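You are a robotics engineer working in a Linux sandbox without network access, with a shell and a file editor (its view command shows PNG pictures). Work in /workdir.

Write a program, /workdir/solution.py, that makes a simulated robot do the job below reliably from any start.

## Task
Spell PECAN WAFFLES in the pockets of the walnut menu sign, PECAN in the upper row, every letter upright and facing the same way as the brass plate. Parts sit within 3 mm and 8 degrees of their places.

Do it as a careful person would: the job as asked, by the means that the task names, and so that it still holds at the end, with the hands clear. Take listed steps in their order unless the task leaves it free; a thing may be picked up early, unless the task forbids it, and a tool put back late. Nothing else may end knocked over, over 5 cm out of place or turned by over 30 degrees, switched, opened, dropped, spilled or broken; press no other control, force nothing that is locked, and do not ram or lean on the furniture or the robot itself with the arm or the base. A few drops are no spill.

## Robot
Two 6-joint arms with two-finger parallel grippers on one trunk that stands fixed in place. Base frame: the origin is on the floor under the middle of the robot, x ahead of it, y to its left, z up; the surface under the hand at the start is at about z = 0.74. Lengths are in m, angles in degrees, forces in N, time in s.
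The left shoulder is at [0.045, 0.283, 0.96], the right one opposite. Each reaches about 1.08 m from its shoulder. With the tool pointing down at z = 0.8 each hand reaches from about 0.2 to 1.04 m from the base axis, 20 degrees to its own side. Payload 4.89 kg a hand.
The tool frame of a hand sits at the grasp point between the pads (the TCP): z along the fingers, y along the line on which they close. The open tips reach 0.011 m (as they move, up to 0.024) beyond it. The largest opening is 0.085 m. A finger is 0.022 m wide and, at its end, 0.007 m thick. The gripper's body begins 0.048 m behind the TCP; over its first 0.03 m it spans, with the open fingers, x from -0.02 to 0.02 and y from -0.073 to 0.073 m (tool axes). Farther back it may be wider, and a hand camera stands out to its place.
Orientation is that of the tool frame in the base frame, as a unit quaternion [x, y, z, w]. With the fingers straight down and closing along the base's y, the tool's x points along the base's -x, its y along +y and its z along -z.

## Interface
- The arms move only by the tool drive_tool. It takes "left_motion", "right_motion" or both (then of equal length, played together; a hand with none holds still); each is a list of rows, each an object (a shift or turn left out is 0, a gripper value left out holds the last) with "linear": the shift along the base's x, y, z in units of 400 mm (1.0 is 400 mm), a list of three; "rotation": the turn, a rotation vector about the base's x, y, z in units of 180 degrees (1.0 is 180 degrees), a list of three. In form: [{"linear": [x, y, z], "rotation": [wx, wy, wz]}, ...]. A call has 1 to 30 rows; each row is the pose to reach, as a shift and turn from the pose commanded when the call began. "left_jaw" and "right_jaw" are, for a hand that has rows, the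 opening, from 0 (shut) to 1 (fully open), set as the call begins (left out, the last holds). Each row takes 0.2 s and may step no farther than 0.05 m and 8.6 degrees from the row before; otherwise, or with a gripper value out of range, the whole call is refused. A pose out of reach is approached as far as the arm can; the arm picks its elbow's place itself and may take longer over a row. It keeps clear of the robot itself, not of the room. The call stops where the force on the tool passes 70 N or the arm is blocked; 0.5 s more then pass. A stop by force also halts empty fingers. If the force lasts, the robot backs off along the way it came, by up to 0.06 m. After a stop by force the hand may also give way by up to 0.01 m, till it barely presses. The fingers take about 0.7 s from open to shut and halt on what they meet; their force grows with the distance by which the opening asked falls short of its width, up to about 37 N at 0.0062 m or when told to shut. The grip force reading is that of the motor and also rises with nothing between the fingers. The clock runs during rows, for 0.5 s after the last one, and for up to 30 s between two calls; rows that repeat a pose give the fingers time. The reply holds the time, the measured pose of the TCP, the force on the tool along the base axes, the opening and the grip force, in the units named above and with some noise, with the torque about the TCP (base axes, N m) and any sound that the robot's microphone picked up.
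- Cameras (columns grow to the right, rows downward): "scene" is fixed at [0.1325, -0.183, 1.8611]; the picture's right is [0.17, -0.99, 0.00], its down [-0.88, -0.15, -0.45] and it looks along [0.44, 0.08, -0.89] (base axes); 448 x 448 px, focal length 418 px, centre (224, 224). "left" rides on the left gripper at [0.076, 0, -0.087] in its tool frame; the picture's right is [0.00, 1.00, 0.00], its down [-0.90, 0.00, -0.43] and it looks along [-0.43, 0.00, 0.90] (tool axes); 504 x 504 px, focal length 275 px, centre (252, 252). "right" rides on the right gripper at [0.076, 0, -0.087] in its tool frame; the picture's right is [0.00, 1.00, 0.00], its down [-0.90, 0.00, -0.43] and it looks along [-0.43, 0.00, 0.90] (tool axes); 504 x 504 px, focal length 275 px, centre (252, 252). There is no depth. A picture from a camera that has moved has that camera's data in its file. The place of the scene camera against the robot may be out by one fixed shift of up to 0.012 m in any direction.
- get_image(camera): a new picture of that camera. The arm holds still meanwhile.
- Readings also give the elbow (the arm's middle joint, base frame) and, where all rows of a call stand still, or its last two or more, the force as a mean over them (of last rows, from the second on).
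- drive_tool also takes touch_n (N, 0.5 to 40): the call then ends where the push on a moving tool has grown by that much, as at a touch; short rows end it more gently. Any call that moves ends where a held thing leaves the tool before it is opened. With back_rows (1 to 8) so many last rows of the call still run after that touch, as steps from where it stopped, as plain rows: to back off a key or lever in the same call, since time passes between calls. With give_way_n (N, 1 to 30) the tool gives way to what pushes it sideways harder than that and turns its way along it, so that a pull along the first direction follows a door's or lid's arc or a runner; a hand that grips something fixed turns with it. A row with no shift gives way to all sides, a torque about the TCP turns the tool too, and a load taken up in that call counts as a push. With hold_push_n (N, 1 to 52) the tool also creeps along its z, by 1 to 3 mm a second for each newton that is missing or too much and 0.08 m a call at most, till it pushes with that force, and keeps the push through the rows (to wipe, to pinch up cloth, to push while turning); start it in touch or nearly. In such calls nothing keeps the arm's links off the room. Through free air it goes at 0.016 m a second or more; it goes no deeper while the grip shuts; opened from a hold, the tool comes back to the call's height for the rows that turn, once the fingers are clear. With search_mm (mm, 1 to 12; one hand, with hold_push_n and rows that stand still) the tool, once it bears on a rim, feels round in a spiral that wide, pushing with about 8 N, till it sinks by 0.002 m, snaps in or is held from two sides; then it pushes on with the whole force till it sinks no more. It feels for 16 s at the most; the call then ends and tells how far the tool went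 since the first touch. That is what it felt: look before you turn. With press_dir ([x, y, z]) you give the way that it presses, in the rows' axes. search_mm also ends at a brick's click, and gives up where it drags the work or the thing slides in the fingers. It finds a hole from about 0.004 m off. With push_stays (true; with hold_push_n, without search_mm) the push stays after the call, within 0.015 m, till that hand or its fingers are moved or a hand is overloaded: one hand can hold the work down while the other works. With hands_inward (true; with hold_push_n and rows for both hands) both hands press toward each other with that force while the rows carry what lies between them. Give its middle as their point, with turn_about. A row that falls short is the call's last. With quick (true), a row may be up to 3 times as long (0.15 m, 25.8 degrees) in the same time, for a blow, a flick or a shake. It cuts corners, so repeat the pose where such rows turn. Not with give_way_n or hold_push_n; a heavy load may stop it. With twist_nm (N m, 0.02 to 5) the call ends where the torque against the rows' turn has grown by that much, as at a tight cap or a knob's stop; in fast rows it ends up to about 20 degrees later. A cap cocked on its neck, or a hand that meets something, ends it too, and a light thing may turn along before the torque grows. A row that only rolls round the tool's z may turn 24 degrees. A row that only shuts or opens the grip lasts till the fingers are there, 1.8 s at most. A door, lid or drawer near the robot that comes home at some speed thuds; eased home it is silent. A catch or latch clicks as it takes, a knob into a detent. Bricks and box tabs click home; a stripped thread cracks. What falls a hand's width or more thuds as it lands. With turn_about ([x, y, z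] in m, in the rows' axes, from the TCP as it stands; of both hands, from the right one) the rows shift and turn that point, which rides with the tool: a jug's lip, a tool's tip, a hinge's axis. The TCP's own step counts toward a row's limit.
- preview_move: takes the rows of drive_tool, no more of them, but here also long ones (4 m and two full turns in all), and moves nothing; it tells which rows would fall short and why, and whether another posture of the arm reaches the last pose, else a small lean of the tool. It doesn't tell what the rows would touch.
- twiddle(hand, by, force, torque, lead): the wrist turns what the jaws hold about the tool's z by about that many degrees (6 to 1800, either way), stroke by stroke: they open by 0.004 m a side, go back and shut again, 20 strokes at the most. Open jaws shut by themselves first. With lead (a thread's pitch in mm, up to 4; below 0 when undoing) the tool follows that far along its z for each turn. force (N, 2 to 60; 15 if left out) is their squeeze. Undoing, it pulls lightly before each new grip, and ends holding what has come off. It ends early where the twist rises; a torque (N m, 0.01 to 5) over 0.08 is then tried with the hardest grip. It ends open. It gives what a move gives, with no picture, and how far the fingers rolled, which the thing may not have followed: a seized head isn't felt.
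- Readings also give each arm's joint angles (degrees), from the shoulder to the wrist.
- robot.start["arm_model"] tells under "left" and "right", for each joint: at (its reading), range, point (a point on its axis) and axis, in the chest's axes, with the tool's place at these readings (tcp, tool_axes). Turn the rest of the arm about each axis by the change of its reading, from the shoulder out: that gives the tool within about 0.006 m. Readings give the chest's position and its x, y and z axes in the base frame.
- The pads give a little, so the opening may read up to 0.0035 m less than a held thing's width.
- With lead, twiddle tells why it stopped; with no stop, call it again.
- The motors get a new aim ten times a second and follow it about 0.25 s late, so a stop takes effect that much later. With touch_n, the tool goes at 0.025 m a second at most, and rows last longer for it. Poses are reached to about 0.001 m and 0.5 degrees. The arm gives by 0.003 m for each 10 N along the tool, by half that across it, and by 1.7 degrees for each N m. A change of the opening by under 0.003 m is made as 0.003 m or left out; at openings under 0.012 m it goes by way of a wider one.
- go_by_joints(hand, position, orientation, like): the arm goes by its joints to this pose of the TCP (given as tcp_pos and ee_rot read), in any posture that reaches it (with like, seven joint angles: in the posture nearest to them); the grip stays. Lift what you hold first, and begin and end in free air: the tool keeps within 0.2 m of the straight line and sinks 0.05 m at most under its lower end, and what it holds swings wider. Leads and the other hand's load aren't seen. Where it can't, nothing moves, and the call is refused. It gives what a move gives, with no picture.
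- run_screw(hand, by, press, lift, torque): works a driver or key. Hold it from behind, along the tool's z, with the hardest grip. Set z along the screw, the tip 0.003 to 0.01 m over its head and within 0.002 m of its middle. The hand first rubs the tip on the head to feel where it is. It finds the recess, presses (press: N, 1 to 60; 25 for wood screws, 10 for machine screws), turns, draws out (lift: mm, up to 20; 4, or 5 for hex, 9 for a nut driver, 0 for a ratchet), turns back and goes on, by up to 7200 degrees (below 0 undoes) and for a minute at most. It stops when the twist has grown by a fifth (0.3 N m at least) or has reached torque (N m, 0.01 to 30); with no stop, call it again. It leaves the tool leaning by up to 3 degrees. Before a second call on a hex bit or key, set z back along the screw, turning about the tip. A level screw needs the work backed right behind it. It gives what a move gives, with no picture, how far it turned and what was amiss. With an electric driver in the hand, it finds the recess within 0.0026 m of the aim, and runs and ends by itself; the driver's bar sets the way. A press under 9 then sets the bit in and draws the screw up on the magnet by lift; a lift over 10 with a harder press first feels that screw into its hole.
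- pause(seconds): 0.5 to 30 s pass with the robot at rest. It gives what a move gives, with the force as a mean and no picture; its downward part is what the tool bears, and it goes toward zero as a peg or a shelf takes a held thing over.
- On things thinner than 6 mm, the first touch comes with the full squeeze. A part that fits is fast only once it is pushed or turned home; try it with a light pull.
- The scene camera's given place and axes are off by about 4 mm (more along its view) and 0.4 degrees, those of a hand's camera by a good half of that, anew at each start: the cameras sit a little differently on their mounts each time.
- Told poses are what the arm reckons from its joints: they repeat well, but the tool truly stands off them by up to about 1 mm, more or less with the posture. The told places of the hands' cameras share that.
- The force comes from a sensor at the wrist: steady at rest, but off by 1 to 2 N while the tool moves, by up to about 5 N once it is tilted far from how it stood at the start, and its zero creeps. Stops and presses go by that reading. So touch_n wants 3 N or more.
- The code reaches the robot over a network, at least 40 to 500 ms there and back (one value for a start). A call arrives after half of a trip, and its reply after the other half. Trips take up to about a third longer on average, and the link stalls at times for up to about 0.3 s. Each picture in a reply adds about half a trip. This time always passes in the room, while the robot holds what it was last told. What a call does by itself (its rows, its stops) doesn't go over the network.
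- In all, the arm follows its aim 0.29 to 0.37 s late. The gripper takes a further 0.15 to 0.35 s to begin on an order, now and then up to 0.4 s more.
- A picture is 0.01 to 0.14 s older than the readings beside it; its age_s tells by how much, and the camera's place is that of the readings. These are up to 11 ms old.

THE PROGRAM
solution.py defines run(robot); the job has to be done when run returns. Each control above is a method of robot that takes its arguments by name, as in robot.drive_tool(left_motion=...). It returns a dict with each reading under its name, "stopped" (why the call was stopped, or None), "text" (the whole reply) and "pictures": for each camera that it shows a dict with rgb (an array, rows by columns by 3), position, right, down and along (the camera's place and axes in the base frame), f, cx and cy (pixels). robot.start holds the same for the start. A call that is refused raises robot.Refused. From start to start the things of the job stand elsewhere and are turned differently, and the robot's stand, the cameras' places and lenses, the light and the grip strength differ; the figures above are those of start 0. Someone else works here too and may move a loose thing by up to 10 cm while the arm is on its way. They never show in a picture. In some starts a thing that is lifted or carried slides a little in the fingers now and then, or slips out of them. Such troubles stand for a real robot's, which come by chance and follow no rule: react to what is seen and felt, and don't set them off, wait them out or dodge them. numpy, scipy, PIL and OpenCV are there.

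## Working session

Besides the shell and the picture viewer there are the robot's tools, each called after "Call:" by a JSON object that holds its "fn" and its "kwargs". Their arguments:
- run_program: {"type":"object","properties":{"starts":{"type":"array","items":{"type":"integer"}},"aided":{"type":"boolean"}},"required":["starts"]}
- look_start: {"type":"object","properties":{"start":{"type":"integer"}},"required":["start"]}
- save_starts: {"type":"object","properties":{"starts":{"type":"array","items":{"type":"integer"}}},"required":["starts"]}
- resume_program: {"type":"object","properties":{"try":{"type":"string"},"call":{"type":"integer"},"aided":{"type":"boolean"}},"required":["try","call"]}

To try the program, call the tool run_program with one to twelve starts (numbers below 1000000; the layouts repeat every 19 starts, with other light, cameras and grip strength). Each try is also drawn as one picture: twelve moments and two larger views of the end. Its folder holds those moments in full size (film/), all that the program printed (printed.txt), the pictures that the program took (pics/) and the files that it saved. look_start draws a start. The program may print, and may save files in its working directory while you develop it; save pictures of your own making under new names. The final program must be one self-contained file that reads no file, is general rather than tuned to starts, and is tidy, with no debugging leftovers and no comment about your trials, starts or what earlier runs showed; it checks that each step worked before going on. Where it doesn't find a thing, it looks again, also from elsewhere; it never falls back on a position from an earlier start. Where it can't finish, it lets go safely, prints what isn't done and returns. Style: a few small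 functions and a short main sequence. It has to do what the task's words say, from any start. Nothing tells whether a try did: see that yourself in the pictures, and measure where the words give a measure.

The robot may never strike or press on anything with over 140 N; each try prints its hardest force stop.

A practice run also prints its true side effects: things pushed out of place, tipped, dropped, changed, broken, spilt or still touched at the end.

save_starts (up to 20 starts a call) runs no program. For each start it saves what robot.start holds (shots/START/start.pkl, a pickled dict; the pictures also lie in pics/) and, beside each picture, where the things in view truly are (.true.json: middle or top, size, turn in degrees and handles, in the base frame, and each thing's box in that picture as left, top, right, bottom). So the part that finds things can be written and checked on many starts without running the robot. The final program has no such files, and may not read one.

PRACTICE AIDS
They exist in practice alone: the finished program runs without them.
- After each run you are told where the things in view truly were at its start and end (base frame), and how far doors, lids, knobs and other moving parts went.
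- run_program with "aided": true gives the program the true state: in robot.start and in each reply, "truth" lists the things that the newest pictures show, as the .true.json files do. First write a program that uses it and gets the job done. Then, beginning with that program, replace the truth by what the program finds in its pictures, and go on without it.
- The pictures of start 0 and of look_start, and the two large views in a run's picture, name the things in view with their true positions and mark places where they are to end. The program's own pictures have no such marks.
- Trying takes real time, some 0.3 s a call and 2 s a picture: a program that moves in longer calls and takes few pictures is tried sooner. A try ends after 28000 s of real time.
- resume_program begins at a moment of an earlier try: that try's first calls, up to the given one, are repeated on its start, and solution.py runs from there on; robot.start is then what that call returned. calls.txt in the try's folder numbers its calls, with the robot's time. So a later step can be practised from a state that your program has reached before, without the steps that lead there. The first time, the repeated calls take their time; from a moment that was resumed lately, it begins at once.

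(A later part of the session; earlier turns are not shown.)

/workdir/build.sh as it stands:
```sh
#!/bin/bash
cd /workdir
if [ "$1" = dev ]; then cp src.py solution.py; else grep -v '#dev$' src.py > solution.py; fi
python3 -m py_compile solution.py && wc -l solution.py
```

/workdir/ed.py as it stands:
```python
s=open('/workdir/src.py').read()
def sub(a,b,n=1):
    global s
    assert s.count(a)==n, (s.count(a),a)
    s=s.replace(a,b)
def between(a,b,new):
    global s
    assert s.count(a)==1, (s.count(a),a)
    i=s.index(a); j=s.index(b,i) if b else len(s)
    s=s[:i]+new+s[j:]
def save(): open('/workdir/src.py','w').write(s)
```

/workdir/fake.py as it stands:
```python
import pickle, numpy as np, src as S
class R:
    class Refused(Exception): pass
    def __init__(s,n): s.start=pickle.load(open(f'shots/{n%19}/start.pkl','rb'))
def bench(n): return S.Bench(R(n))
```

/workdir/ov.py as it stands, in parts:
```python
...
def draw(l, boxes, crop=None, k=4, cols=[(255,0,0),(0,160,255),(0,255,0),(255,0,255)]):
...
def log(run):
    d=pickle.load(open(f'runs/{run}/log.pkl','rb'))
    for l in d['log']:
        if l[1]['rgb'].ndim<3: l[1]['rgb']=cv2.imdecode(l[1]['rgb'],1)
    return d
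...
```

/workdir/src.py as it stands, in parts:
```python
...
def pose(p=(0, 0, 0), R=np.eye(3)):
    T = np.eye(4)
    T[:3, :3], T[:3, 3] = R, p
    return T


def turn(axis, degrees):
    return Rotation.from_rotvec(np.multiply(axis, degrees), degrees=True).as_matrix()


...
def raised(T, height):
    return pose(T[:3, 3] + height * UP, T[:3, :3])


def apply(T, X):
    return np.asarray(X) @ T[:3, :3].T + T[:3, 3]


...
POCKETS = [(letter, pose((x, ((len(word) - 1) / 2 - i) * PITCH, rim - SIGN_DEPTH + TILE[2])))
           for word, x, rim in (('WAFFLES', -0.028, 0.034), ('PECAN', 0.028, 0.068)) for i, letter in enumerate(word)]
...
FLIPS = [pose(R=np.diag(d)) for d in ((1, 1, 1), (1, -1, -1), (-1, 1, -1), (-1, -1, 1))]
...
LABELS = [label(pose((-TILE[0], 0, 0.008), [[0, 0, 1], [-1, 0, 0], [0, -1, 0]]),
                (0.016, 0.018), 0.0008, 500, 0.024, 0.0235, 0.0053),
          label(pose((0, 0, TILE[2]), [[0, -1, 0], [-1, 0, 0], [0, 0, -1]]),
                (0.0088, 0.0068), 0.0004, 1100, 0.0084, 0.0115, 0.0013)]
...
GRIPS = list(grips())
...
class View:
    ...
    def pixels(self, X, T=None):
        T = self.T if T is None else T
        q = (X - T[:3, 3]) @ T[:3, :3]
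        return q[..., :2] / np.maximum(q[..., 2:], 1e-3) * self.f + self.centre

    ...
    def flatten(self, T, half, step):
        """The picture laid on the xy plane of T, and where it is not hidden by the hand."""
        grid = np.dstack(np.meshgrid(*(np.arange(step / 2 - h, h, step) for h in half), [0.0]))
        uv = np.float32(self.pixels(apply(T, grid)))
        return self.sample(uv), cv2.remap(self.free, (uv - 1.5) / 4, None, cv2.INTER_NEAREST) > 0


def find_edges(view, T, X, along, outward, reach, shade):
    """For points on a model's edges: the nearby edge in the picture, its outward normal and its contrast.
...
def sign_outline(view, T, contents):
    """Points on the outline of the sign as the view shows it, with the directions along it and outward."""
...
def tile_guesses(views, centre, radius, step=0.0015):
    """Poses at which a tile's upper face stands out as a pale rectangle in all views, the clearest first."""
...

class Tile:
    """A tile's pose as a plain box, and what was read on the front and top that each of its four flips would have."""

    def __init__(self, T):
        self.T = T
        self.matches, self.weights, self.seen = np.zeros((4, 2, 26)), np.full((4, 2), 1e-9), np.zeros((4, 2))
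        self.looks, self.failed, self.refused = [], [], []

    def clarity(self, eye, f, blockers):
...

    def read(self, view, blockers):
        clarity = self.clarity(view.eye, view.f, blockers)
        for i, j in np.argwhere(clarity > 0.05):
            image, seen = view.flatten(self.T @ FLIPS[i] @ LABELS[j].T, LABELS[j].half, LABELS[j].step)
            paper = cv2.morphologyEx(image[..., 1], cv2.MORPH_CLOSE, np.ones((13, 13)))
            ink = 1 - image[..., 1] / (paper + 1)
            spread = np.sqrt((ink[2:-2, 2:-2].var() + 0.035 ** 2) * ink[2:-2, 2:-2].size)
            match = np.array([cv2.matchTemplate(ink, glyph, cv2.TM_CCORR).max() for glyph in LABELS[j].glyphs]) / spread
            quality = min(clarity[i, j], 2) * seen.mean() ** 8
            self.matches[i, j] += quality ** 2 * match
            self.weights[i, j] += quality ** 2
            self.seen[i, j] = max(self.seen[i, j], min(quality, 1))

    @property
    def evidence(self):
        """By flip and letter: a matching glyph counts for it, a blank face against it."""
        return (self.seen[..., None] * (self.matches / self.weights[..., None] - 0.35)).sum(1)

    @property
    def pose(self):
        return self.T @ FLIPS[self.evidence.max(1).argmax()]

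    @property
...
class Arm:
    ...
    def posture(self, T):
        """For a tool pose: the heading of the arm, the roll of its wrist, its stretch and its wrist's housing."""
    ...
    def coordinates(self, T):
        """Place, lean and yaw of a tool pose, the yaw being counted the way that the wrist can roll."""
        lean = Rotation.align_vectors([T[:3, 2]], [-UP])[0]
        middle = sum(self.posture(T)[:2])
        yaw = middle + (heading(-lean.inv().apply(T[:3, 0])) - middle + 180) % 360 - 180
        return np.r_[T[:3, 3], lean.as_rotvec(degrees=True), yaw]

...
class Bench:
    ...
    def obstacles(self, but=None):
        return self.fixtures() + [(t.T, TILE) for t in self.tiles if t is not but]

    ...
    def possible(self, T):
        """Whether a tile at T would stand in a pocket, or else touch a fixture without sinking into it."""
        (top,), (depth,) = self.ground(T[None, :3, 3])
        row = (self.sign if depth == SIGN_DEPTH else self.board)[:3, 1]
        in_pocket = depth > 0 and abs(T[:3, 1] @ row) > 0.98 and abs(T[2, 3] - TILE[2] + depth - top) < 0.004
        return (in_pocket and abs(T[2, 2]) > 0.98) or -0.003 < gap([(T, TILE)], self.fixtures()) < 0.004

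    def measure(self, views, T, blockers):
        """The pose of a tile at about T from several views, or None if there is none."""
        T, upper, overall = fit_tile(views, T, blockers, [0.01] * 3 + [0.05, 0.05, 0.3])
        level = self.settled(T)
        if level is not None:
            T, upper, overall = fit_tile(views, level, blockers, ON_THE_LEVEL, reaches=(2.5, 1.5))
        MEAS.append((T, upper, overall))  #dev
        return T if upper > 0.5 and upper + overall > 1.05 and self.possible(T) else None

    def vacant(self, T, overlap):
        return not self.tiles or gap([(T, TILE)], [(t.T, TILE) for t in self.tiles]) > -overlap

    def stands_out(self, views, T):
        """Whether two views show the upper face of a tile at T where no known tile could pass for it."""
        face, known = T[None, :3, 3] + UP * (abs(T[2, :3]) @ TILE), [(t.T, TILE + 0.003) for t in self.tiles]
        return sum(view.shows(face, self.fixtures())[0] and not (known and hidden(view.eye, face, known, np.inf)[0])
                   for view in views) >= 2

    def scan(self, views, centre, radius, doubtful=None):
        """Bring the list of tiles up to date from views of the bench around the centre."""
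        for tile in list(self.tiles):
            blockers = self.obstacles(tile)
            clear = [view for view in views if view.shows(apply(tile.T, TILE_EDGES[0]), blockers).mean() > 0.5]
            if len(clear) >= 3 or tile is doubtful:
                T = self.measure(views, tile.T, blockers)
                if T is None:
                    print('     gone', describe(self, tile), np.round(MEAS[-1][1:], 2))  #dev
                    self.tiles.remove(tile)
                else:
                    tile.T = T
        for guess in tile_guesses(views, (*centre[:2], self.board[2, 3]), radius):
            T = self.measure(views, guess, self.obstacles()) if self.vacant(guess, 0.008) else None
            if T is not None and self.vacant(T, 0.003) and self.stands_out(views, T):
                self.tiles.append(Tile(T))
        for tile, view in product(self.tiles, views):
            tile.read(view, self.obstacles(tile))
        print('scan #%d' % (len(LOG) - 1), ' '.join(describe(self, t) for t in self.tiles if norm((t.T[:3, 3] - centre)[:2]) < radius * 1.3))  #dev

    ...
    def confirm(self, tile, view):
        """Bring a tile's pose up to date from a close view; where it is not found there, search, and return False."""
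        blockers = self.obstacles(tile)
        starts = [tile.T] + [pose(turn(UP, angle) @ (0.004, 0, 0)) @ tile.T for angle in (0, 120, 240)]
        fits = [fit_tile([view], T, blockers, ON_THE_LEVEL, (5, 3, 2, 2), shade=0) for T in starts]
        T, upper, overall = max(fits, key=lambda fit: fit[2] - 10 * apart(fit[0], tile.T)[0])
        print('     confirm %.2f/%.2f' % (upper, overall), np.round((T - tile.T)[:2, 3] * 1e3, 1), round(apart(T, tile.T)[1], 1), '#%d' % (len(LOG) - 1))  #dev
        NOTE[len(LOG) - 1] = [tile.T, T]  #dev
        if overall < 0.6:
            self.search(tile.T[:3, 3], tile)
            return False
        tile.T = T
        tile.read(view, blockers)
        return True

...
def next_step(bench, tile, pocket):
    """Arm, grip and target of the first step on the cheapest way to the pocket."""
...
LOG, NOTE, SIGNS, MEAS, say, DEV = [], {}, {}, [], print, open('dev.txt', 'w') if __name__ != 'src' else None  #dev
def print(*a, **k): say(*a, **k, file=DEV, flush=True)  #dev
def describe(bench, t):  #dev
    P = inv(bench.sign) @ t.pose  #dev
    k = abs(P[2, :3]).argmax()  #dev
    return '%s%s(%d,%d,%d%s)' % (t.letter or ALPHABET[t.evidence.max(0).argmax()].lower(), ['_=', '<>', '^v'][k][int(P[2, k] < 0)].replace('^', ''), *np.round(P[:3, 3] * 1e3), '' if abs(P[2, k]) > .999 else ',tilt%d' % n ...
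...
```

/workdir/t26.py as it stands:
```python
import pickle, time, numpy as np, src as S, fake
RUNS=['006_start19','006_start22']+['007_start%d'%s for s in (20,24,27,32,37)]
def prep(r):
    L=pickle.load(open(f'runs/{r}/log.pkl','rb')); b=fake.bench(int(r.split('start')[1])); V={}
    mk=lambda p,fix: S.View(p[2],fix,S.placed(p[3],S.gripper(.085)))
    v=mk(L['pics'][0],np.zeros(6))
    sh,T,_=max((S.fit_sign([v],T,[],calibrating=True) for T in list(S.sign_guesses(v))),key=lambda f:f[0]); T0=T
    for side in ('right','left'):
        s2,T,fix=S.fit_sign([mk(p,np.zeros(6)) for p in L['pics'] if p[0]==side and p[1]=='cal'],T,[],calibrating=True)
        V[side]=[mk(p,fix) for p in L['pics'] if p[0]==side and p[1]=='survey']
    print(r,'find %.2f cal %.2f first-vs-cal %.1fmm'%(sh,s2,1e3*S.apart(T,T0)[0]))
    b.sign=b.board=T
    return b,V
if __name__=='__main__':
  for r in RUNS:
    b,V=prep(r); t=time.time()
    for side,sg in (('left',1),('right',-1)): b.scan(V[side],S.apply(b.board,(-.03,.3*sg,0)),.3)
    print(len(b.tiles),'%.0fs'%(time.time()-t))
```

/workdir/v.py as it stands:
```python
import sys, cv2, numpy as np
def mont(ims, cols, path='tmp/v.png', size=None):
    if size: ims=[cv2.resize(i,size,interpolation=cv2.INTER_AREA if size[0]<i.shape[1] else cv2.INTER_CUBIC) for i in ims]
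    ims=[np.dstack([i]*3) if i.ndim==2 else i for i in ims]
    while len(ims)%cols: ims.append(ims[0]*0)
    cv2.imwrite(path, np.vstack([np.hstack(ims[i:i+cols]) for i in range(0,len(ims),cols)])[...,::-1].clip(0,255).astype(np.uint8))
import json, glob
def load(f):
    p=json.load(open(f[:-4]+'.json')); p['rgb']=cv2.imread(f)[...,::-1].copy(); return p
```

```bash
cd /workdir && python3 - <<'E'
from ed import *
sub('''"""The pose of a tile at about T from several views, or None if there is none."""''','''"""The tile that several views show at about T, or None if there is none."""''')
sub('''        return T if upper > 0.5 and upper + overall > 1.05 and self.possible(T) else None
''','''        if min(upper, overall) < 0.3 or not self.possible(T):
            return None
        tile = Tile(T)
        tile.read(views, blockers)
        return tile if overall + 0.3 * max(tile.evidence.max(), 0) > 0.57 else None
''')
between("                T = self.measure(views, tile.T, blockers)\n","        print('scan #",'''                found = self.measure(views, tile.T, blockers)
                if found:
                    tile.T = found.T
                    tile.read(views, blockers)
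                else:
                    print('     gone', describe(self, tile), np.round(MEAS[-1][1:], 2))  #dev
                    self.tiles.remove(tile)
        for guess in tile_guesses(views, (*centre[:2], self.board[2, 3]), radius):
            found = self.vacant(guess, 0.008) and self.measure(views, guess, self.obstacles())
            if found and self.vacant(found.T, 0.003) and self.stands_out(views, found.T):
                self.tiles.append(found)
''')
between("    def read(self, view, blockers):","    @property\n    def evidence",'''    def read(self, views, blockers):
        for view in views:
            clarity = self.clarity(view.eye, view.f, blockers)
            for i, j in np.argwhere(clarity > 0.05):
                image, seen = view.flatten(self.T @ FLIPS[i] @ LABELS[j].T, LABELS[j].half, LABELS[j].step)
                quality = min(clarity[i, j], 2) * seen.mean() ** 8
                self.matches[i, j] += quality ** 2 * match_glyphs(image[..., 1], LABELS[j].glyphs)
                self.weights[i, j] += quality ** 2
                self.seen[i, j] = max(self.seen[i, j], min(quality, 1))

''')
sub("class Tile:",'''def match_glyphs(image, glyphs):
    ink = 1 - image / (cv2.morphologyEx(image, cv2.MORPH_CLOSE, np.ones((13, 13))) + 1)
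    spread = np.sqrt((ink[2:-2, 2:-2].var() + 0.035 ** 2) * ink[2:-2, 2:-2].size)
    return np.array([cv2.matchTemplate(ink, glyph, cv2.TM_CCORR).max() for glyph in glyphs]) / spread


class Tile:''')
sub("tile.read(view, blockers)","tile.read([view], blockers)")
save()
E
./build.sh dev; python3 t26.py | grep -v "^scan" | cut -c1-200
```

```text
982 solution.py
006_start19 find 0.99 cal 0.97 first-vs-cal 1.7mm
16 14s
006_start22 find 0.99 cal 0.98 first-vs-cal 0.9mm
16 14s
007_start20 find 1.00 cal 0.92 first-vs-cal 1.6mm
16 13s
007_start24 find 0.91 cal 0.96 first-vs-cal 5.0mm
16 12s
007_start27 find 0.99 cal 0.96 first-vs-cal 1.0mm
16 12s
007_start32 find 0.99 cal 0.98 first-vs-cal 3.3mm
15 12s
007_start37 find 0.98 cal 0.98 first-vs-cal 1.5mm
16 13s
```

Call:
{"fn": "run_program", "kwargs": {"starts": [0]}}

```text
start 0: the program ran to its end; ended at 1117 s after 471 calls; force stops 0; side effects: none; picture: runs/015_start0/film.png
truly, at the start (base frame, m): letter a tile middle [0.702, 0.313, 0.747], turned -146.0 degrees; letter a tile middle [0.635, 0.192, 0.775], turned -166.0 degrees; letter c tile middle [0.584, 0.324, 0.747], turned -164.0 degrees; letter e tile middle [0.753, 0.222, 0.809], turned -97.0 degrees; letter e tile middle [0.746, 0.166, 0.809], turned -97.0 degrees; letter f tile middle [0.739, 0.111, 0.809], turned -97.0 degrees; letter f tile middle [0.731, 0.055, 0.809], turned -97.0 degrees; letter l tile middle [0.545, -0.351, 0.775], turned -117.0 degrees; letter n tile middle [0.479, -0.617, 0.747], turned -28.0 degrees; letter p tile middle [0.465, -0.419, 0.747], turned 76.0 degrees; letter s tile middle [0.668, -0.439, 0.809], turned -97.0 degrees; letter w tile middle [0.654, -0.55, 0.809], turned -97.0 degrees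; letter r tile middle [0.675, -0.383, 0.809], turned -97.0 degrees; letter b tile middle [0.667, 0.12, 0.781], turned -97.0 degrees; left letter holder middle [0.707, 0.143, 0.77], turned -97.0 degrees; letter t tile middle [0.661, -0.494, 0.809], turned -97.0 degrees
truly, at the end (base frame, m): letter a tile middle [0.668, -0.202, 0.821], turned -98.0 degrees; letter a tile middle [0.628, -0.072, 0.787], turned -98.0 degrees; letter c tile middle [0.673, -0.161, 0.821], turned -98.0 degrees; letter e tile middle [0.678, -0.12, 0.821], turned -97.0 degrees; letter e tile middle [0.607, -0.235, 0.787], turned -98.0 degrees; letter f tile middle [0.618, -0.153, 0.787], turned -98.0 degrees; letter f tile middle [0.623, -0.112, 0.787], turned -98.0 degrees; letter l tile middle [0.613, -0.194, 0.787], turned -98.0 degrees; letter n tile middle [0.663, -0.241, 0.821], turned -97.0 degrees; letter p tile middle [0.477, -0.135, 0.767], turned -97.0 degrees; letter s tile middle [0.602, -0.274, 0.787], turned -97.0 degrees; letter w tile middle [0.633, -0.032, 0.787], turned -98.0 degrees; letter o tile middle [0.59, -0.485, 0.781], turned -97.0 degrees; letter t tile middle [0.661, -0.494, 0.809], turned -97.0 degrees
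missing ['P'] searches 2
```

```bash
cd /workdir; cat > dv.sh <<'E'
#!/bin/bash
# compact view of a dev log: one line a step
sed -E 's/ +/ /g; s/\[ /[/g; s/ \]/]/g' runs/$1/dev.txt | awk '/^ (confirm|grip|in hand|sign|give|down|felt|stop:|short)/{printf " |%s",$0; next}{printf "\n%s",$0}END{print ""}' | sed -E 's/confirm/c/g; s/\[[-0-9.]+, [-0-9.]+, [-0-9.]+\] ?//g; s/ 0\.([0-9][0-9])/ .\1/g; s/in hand/ih/g'
E
chmod +x dv.sh; ./dv.sh 015_start0 | cut -c1-420
```

```text
find 1.0 #0
cal right .97 [0.6456 -0.1566 .7404] -7.39 [1.5 1.2 -2.3]
cal left .97 [0.6457 -0.1569 .7403] -7.26 [0.2 -3.9 -3.6]
scan #18 B(-13,277,41) a_(-4,473,7) A(-54,344,35) a_(-123,470,7) F(59,277,69) E(59,333,69) E(59,389,69) F(59,221,69)
scan #24 O(-13,-333,41) P=(-146,-283,7) a_(-108,-477,7) T(59,-333,69) W(59,-389,69) S(59,-277,69) L(-75,-205,35) R(59,-220,69)
 step W(59,-389,69) right grip 2 .014 lean 0 pocket t 134.0 | c .92/0.91 [-0.2 0.4] 0.9 #25 | c .77/0.88 [0.1 0.] 0.2 #26 | grip .0147 37.0 [0.6 1.1 0.1] | sign .51 [-0.5 0.5] .38 total [-0.5 0.5] #27 | ih .86 [-0.6 0. 0.2] 0.3 #27 | give [-1.9 0.4 9.4] 0.4 | down [-1.6 0.4 -0.] .0147  | sign .48 [-0. -0.4] .22 total [-0.5 0.1] #28
find 1.0 #29 | c .92/0.96 [-0.9 0.6] 0.6 #29
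 step A(-55,344,35) right grip 2 .014 lean 0 pocket t 190.3 | c .92/0.88 [0.5 0.5] 0.3 #30 | c .77/0.85 [0.3 0.2] 0.3 #31 | grip .0152 37.3 [0.1 0.5 0.3] | sign .69 [-0.3 0.9] .14 total [-0.5 0.8] #32 | ih .86 [0.4 0. -0.3] 0.6 #32 | give [-0.2 0.3 6.5] 0.3 | down [-0.2 0.2 0.4] .0147  | sign .60 [0.1 -0.1] .31 total [-0.3 0.7] #33 | c .92/0.96 [0.4 0.7] 0.4 #33
 step F(59,220,69) right grip 2 .014 lean 0 pocket t 231.9 | c .92/0.87 [0.1 0.9] 1.3 #34 | c .87/0.88 [-0.1 -0.] 0.1 #35 | grip .0152 36.8 [0.3 0.3 -0.2] | sign .78 [0.3 0.6] .32 total [-0.1 1.3] #36 | ih 1.00 [-0.3 0. 0.1] 0.6 #36 | give [-0.1 -0.3 7.] 0.4 | down [-0.4 0. 0.3] .0147  | sign .71 [-0.2 -0.] .06 total [-0.2 1.2] #37 | c .92/0.96 [-0.1 -0.2] 0.0 #37
 step F(57,276,69) right grip 2 .014 lean 0 pocket t 269.1 | c .92/0.84 [-0.1 0.5] 0.3 #38 | c .92/0.90 [0.3 0.2] 0.1 #39 | grip .0147 36.5 [0. -0.3 0.1] | sign .90 [-0. -0.8] .09 total [-0.3 0.4] #40 | ih .93 [0.3 0. -0.1] 0.8 #40 | give [0.3 0.3 6.7] 0.3 | down [0.3 0.3 0.6] .0147  | sign .75 [0.3 0.1] .02 total [0. 0.5] #41 | c .92/0.96 [0.3 0.4] 0.0 #41
 step L(-73,-206,35) right grip 2 .014 lean 0 pocket t 307.5 | c .92/0.77 [0.4 -0.4] 2.3 #42 | c .67/0.72 [-0.2 0.4] 0.7 #43 | grip .0147 37.0 [0.1 0.3 0.3] | sign .72 [-0. -0.2] .31 total [0. 0.3] #44 | ih .93 [0.5 0. -0.2] 0.6 #44 | give [0. 0.2 6.4] 0.3 | down [0.1 0. 0.3] .0147  | sign .70 [0.1 0.2] .02 total [0.1 0.5] #45 | c .87/0.93 [0. -0.1] 0.3 #45
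 step E(57,333,69) left grip 0 .014 lean 0 pocket t 113.1 | c .92/0.94 [0.2 0.1] 0.1 #46 | c .59/0.77 [0.4 -0.1] 0.9 #47 | grip .0152 36.3 [0.4 -0.4 -0.5] | sign .81 [-0.1 -0.3] .07 total [-0.1 0.2] #48 | ih 1.00 [0.3 0. -0.1] 0.6 #48 | give [-0. -0.2 6.2] 0.2 | down [0.5 -0.2 1.] .0147  | sign .79 [-0.1 0.] .14 total [-0.2 0.2] #49 | c .90/0.90 [0.2 -0.5] 0.1 #49
 step S(59,-277,69) right grip 2 .014 lean 0 pocket t 352.8 | c .92/0.81 [0. -0.1] 0.3 #50 | c .85/0.90 [-0.1 0.1] 0.1 #51 | grip .0147 36.6 [-0.4 -0. -0.1] | sign .85 [0.7 0.6] .33 total [0.6 0.9] #52 | ih .79 [0.2 0. 0.] 0.3 #52 | give [-0.2 -0.6 6.4] 0.2 | down [-0.1 -0.2 0.5] .0147  | sign .84 [0.4 0.2] 0.4 total [1. 1.] #53 | c .92/0.96 [0.6 -0.7] 0.3 #53
 step P=(-143,-286,8) left grip 46 .034 lean 50 stop up 1 t 405.4 | short .08190895374665862 14.631366930079428 | short .08190895374665862 14.631366930079428
 step P=(-143,-286,8) left grip 46 .034 lean 50 stop up 1 t 464.4 | short .08190895374665862 14.631366930079428 | short .08190895374665862 14.631366930079428
 step P=(-143,-286,8) left grip 46 .034 lean 50 stop up 1 t 468.4 | short .08190895374665862 14.631366930079428 | short .08190895374665862 14.631366930079428
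 step P=(-143,-286,8) right grip 32 .034 lean 0 stop up 0 t 450.2 | c .96/0.79 [-0.2 -0.1] 0.1 #54 | c .96/0.87 [0.1 0.3] 0.0 #55 | grip .034 36.7 [-0. 0.1 -0.3] | ih .85 [-0. 0. 0.2] 0.8 #56 | down [0.6 0.4 0.3] .034  | c .94/0.82 [0.4 0.5] 0.0 #57
 step P=(-171,-3,8) right grip 46 .034 lean 50 stop up 1 t 528.1 | c .96/0.96 [-0.3 -2.1] 0.4 #58 | c .96/0.96 [0.4 0.6] 0.4 #59 | grip .034 37.0 [0.3 -0.7 0.3] | ih .92 [0. 0. 0.2] 1.8 #60 | down [0. 0.1 0.6] .034  | c .92/0.79 [-0.8 0.9] 0.0 #61
 step E(53,388,69) left grip 24 .034 lean 0 pocket t 484.9 | c .85/0.71 [-0. 0.1] 0.3 #62 | c .62/0.73 [0.2 0.3] 0.1 #63 | grip .034 36.6 [0. 0.1 -0.3] | sign .96 [-1.2 -1.] 0.7 total [-0.2 0.] #64 | ih .67 [2.9 0. -0.1] 4.0 #64 | give [0. -0.5 6.7] 0.5 | down [0. -0.2 0.8] .034  | sign .99 [0.1 -0.1] .03 total [-0.2 -0.1] #65 | c .69/0.79 [-0.1 -0.3] 0.5 #65 | c .89/0.86 [0.6 -1.5] 0.2 #66
 examined A_(-3,472,8) | c .77/0.83 [0.2 -1.8] 0.1 #67
 examined C_(-122,468,8)
 step C_(-122,468,8) left grip 47 .034 lean 50 stop up 1 t 655.5 | c .96/0.96 [-0.4 2.1] 0.3 #68 | c .76/0.76 [-0. 0.4] 0.0 #69 | grip .034 37.0 [-0.2 0.6 0.4] | ih 1.00 [1.3 0. 0.3] 0.7 #70 | down [0.3 -0.4 -0.] .034  | c .62/0.78 [-0.4 -0.8] 0.7 #71
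 step C(-170,199,27) right grip 0 .014 lean 0 pocket t 590.1 | c .87/0.94 [0.5 0.7] 1.1 #72 | c .74/0.87 [-0.4 0.1] 0.6 #73 | grip .0147 36.5 [-0.1 0.5 0.2] | sign 1.00 [-0.1 0.] .27 total [-0.3 -0.] #74 | ih 1.00 [-0.3 0. -0.1] 0.9 #74 | give [0.1 -0.2 7.] 0.2 | down [0.1 -0.1 0.4] .0147  | sign 1.00 [0.5 -0.4] .01 total [0.2 -0.4] #75 | c .92/0.94 [0.4 -0.] 0.2 #75
 step A_(-5,472,8) left grip 47 .034 lean 50 stop up 1 t 722.4 | c .79/0.79 [-1.3 2.3] 0.3 #76 | c .90/0.90 [0.4 -0.6] 0.0 #77 | grip .034 37.1 [-0.9 0.2 -0.1] | ih 1.00 [1.4 0. -0.4] 3.1 #78 | down [0.2 0.3 0.9] .034  | c .74/0.66 [0.9 -0.2] 0.5 #79
 step A(-170,199,27) right grip 0 .014 lean 0 pocket t 783.4 | c .92/0.97 [1.2 0.9] 1.1 #80 | c .72/0.86 [0.1 -0.3] 0.3 #81 | grip .0147 36.2 [-0.1 -0.2 -0.6] | sign 1.00 [-0.4 0.1] .02 total [-0.3 -0.3] #82 | ih .79 [0.2 0. 0.2] 1.2 #82 | give [-0.1 -0.1 5.8] 0.2 | down [0.1 0.1 0.6] .0147  | sign 1.00 [0.4 0.5] .04 total [0.1 0.1] #83 | c .82/0.84 [0.3 -0.8] 0.3 #83 | c .23/0.17 [0.9 2.4] 0.1 #84
 gone a_(-105,-478,8) [0.08 .09]
scan #88 O(-11,-333,41) T(60,-333,69) a_(-134,-524,8)
 examined a_(-105,-478,8) | c .77/0.79 [1.3 1.9] 0.3 #89
 examined N_(-133,-522,8)
 step N_(-133,-522,8) right grip 47 .034 lean 50 stop up 1 t 940.1 | c .96/0.96 [-2.4 -3.] 0.3 #90 | c .94/0.94 [0.7 0.4] 0.0 #91 | grip .034 36.6 [0.4 -0.1 0.1] | ih 1.00 [0.2 0. 0.2] 1.4 #92 | down [0.3 0.1 0.7] .034  | c .77/0.60 [0.1 -1.3] 0.3 #93
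scan #97 B(-14,277,41) W(-29,122,47) A(-27,82,47) F(-28,41,47) F(-28,0,47) P(-171,0,27) E(28,40,81) N(-171,198,27)
 step N(-171,198,27) right grip 2 .014 lean 0 pocket t 1008.2 | c .64/0.64 [0.5 0.] 1.7 #98 | c .72/0.85 [-0. -0.3] 1.1 #99 | grip .0152 36.6 [-0.1 0.5 -0.1] | sign 1.00 [0. 0.7] 0.2 total [0.2 0.8] #100 | ih .93 [-0. 0. 0.1] 0.6 #100 | give [0.3 -0.2 6.8] 0.5 | down [0.3 -0.3 0.6] .0147  | sign .96 [0.2 -0.3] .12 total [0.4 0.5] #101 | c .92/0.96 [0.4 0.6] 0.2 #101 | sign .90 [-0.3 -0.2] .05 total [0.1 0.3] #107
scan #107 R(60,-220,69) W(-28,123,47) A(-28,82,47) F(-28,41,47) F(-28,1,47) L(-28,-41,47) E(-28,-82,47) S(-27,-123,47) P(-171,0,27) E(28,40,81) C(28,-1,81) A(28,-42,81) N(28,-82,81)
Not done: P
```

```bash
cd /workdir; ls runs/015_start0/pics | head -8; ls -la runs/015_start0; cat > t29.py <<'E'
from ov import *
import fake,time
np.set_printoptions(suppress=True,precision=3)
d=log('015_start0'); b=fake.bench(0); b.sign=b.board=d['board']
t=time.time(); cv2.imencode('.webp', d['log'][5][1]['rgb'], [cv2.IMWRITE_WEBP_QUALITY, 101]); print('webp',time.time()-t)
t=time.time(); v=view(d['log'][54]); print('view',time.time()-t)
tile=S.Tile(d['note'][54][1]); tile.read([v],b.obstacles()); b.tiles=[tile]
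T=tile.pose@S.GRIPS[46].T; a=b.arms[1]; print(tile.letter,T)
T=S.raised(T,.74+.17-T[2,3])
s=a.coordinates(a.home); w=a.coordinates(T)-s; print(s,w)
for k in np.linspace(0,1,9):
    q=s+k*w; P=S.pose(q[:3], S.turn(q[3:6], 1) @ S.turn(S.UP, q[6]) @ S.DOWN); p=a.posture(P); print(q[:3],np.array(p[:3]),p[3][0][:3,3])
t=time.time(); S.next_step(b,tile,S.POCKETS[7][1]); print('plan',time.time()-t)
t=time.time(); b.confirm(tile,v); print('confirm',time.time()-t)
print(a.base); m=a.robot.start['arm_model']['left']; print(np.array(m['point']),np.array(m['axis']))
E
python3 t29.py
```

```text
000_left.json
000_left.png
000_right.json
000_right.png
000_scene.json
000_scene.png
004_right.json
004_right.png
total 22000
drwxr-xr-x  4 agent agent     4096 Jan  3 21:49 .
drwxr-xr-x 25 agent agent     4096 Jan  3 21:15 ..
-rw-r--r--  1 agent agent    10620 Jan  1  1970 calls.txt
-rw-r--r--  1 agent agent     8698 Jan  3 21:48 dev.txt
drwxr-xr-x  2 agent agent     4096 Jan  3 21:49 film
-rw-r--r--  1 agent agent  1261476 Jan  1  1970 film.png
-rw-r--r--  1 agent agent 21158717 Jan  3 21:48 log.pkl
drwxr-xr-x  2 agent agent    12288 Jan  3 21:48 pics
-rw-r--r--  1 agent agent       25 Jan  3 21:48 printed.txt
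-rw-r--r--  1 agent agent    49542 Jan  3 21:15 solution.py
webp 0.13931989669799805
view 0.02351665496826172
P [[ 0.624 -0.24   0.744  0.446]
 [-0.154 -0.971 -0.184 -0.414]
 [ 0.766  0.    -0.643  0.766]
 [ 0.     0.     0.     1.   ]]
[0.36 0.7  1.05 0.   0.   0.   0.  ] [   0.086   -1.114   -0.14   -11.995  -48.54     0.    -193.881]
[0.36 0.7  1.05] [ 61.033 -61.033   0.441] [0.259 0.642 1.292]
[0.371 0.561 1.032] [ 50.572 -74.674   0.365] [0.235 0.528 1.268]
[0.381 0.421 1.015] [ 30.879 -78.662   0.31 ] [0.215 0.435 1.236]
[0.392 0.282 0.998] [  1.723 -73.637   0.284] [0.22  0.358 1.196]
[0.403 0.143 0.98 ] [-24.848 -73.098   0.308] [0.246 0.26  1.158]
[0.413 0.004 0.963] [-42.686 -82.117   0.38 ] [0.267 0.138 1.122]
[ 0.424 -0.136  0.945] [-53.997 -97.769   0.482] [0.279 0.005 1.086]
[ 0.435 -0.275  0.927] [ -61.398 -117.498    0.599] [ 0.285 -0.132  1.048]
[ 0.446 -0.414  0.91 ] [ -66.456 -139.971    0.727] [ 0.288 -0.272  1.007]
plan 0.33975696563720703
     confirm 0.96/0.79 [ 0. -0.] 0.0 #-1
confirm 0.0323941707611084
[0.06 0.42 0.96]
[[0.06  0.42  0.   ]
 [0.045 0.283 0.   ]
 [0.045 0.283 0.   ]
 [0.193 0.399 0.403]
 [0.57  0.357 0.305]
 [0.556 0.231 0.305]
 [0.656 0.22  0.206]] [[ 0.     0.    -1.   ]
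 [ 0.108  0.994  0.   ]
 [ 0.     0.     0.   ]
 [ 0.108  0.994  0.   ]
 [-0.108 -0.994  0.   ]
 [ 0.994 -0.108  0.001]
 [-0.001  0.     1.   ]]
```

```bash
cd /workdir && cat >> ov.py <<'E'
def signview(d,i,k=1):
    l=d['log'][i]; T0,T,cont,sh,load=d['signs'][i]; v=view(l)
    if load is not None: v.hand=v.hand+[(l[3]@load,S.TILE+.003)]
    rim=S.sign_outline(v,T,cont); uv,n,c=S.find_edges(v,T,*rim,2,1); p=v.pixels(S.apply(T,rim[0]))
    e=((p-uv)*n).sum(1); im=draw(l,[],None,k)
    for q,ci,ei in zip(p,c,e): cv2.circle(im,tuple(np.int32((q+.5)*k)),1,(0,255,0) if ci>12 and abs(ei)<1 else (255,0,0) if ci>12 else (0,0,255),-1)
    return im
E
python3 - <<'E'
from ov import *
d=log('015_start0')
D=lambda i:draw(d['log'][i],[(T,S.TILE) for T in d['note'].get(i,[])],(126,150,252,252),2)
mont([signview(d,27),signview(d,28),signview(d,44),D(64),D(93),D(78)],3)
E
```

```text
(no output)
```

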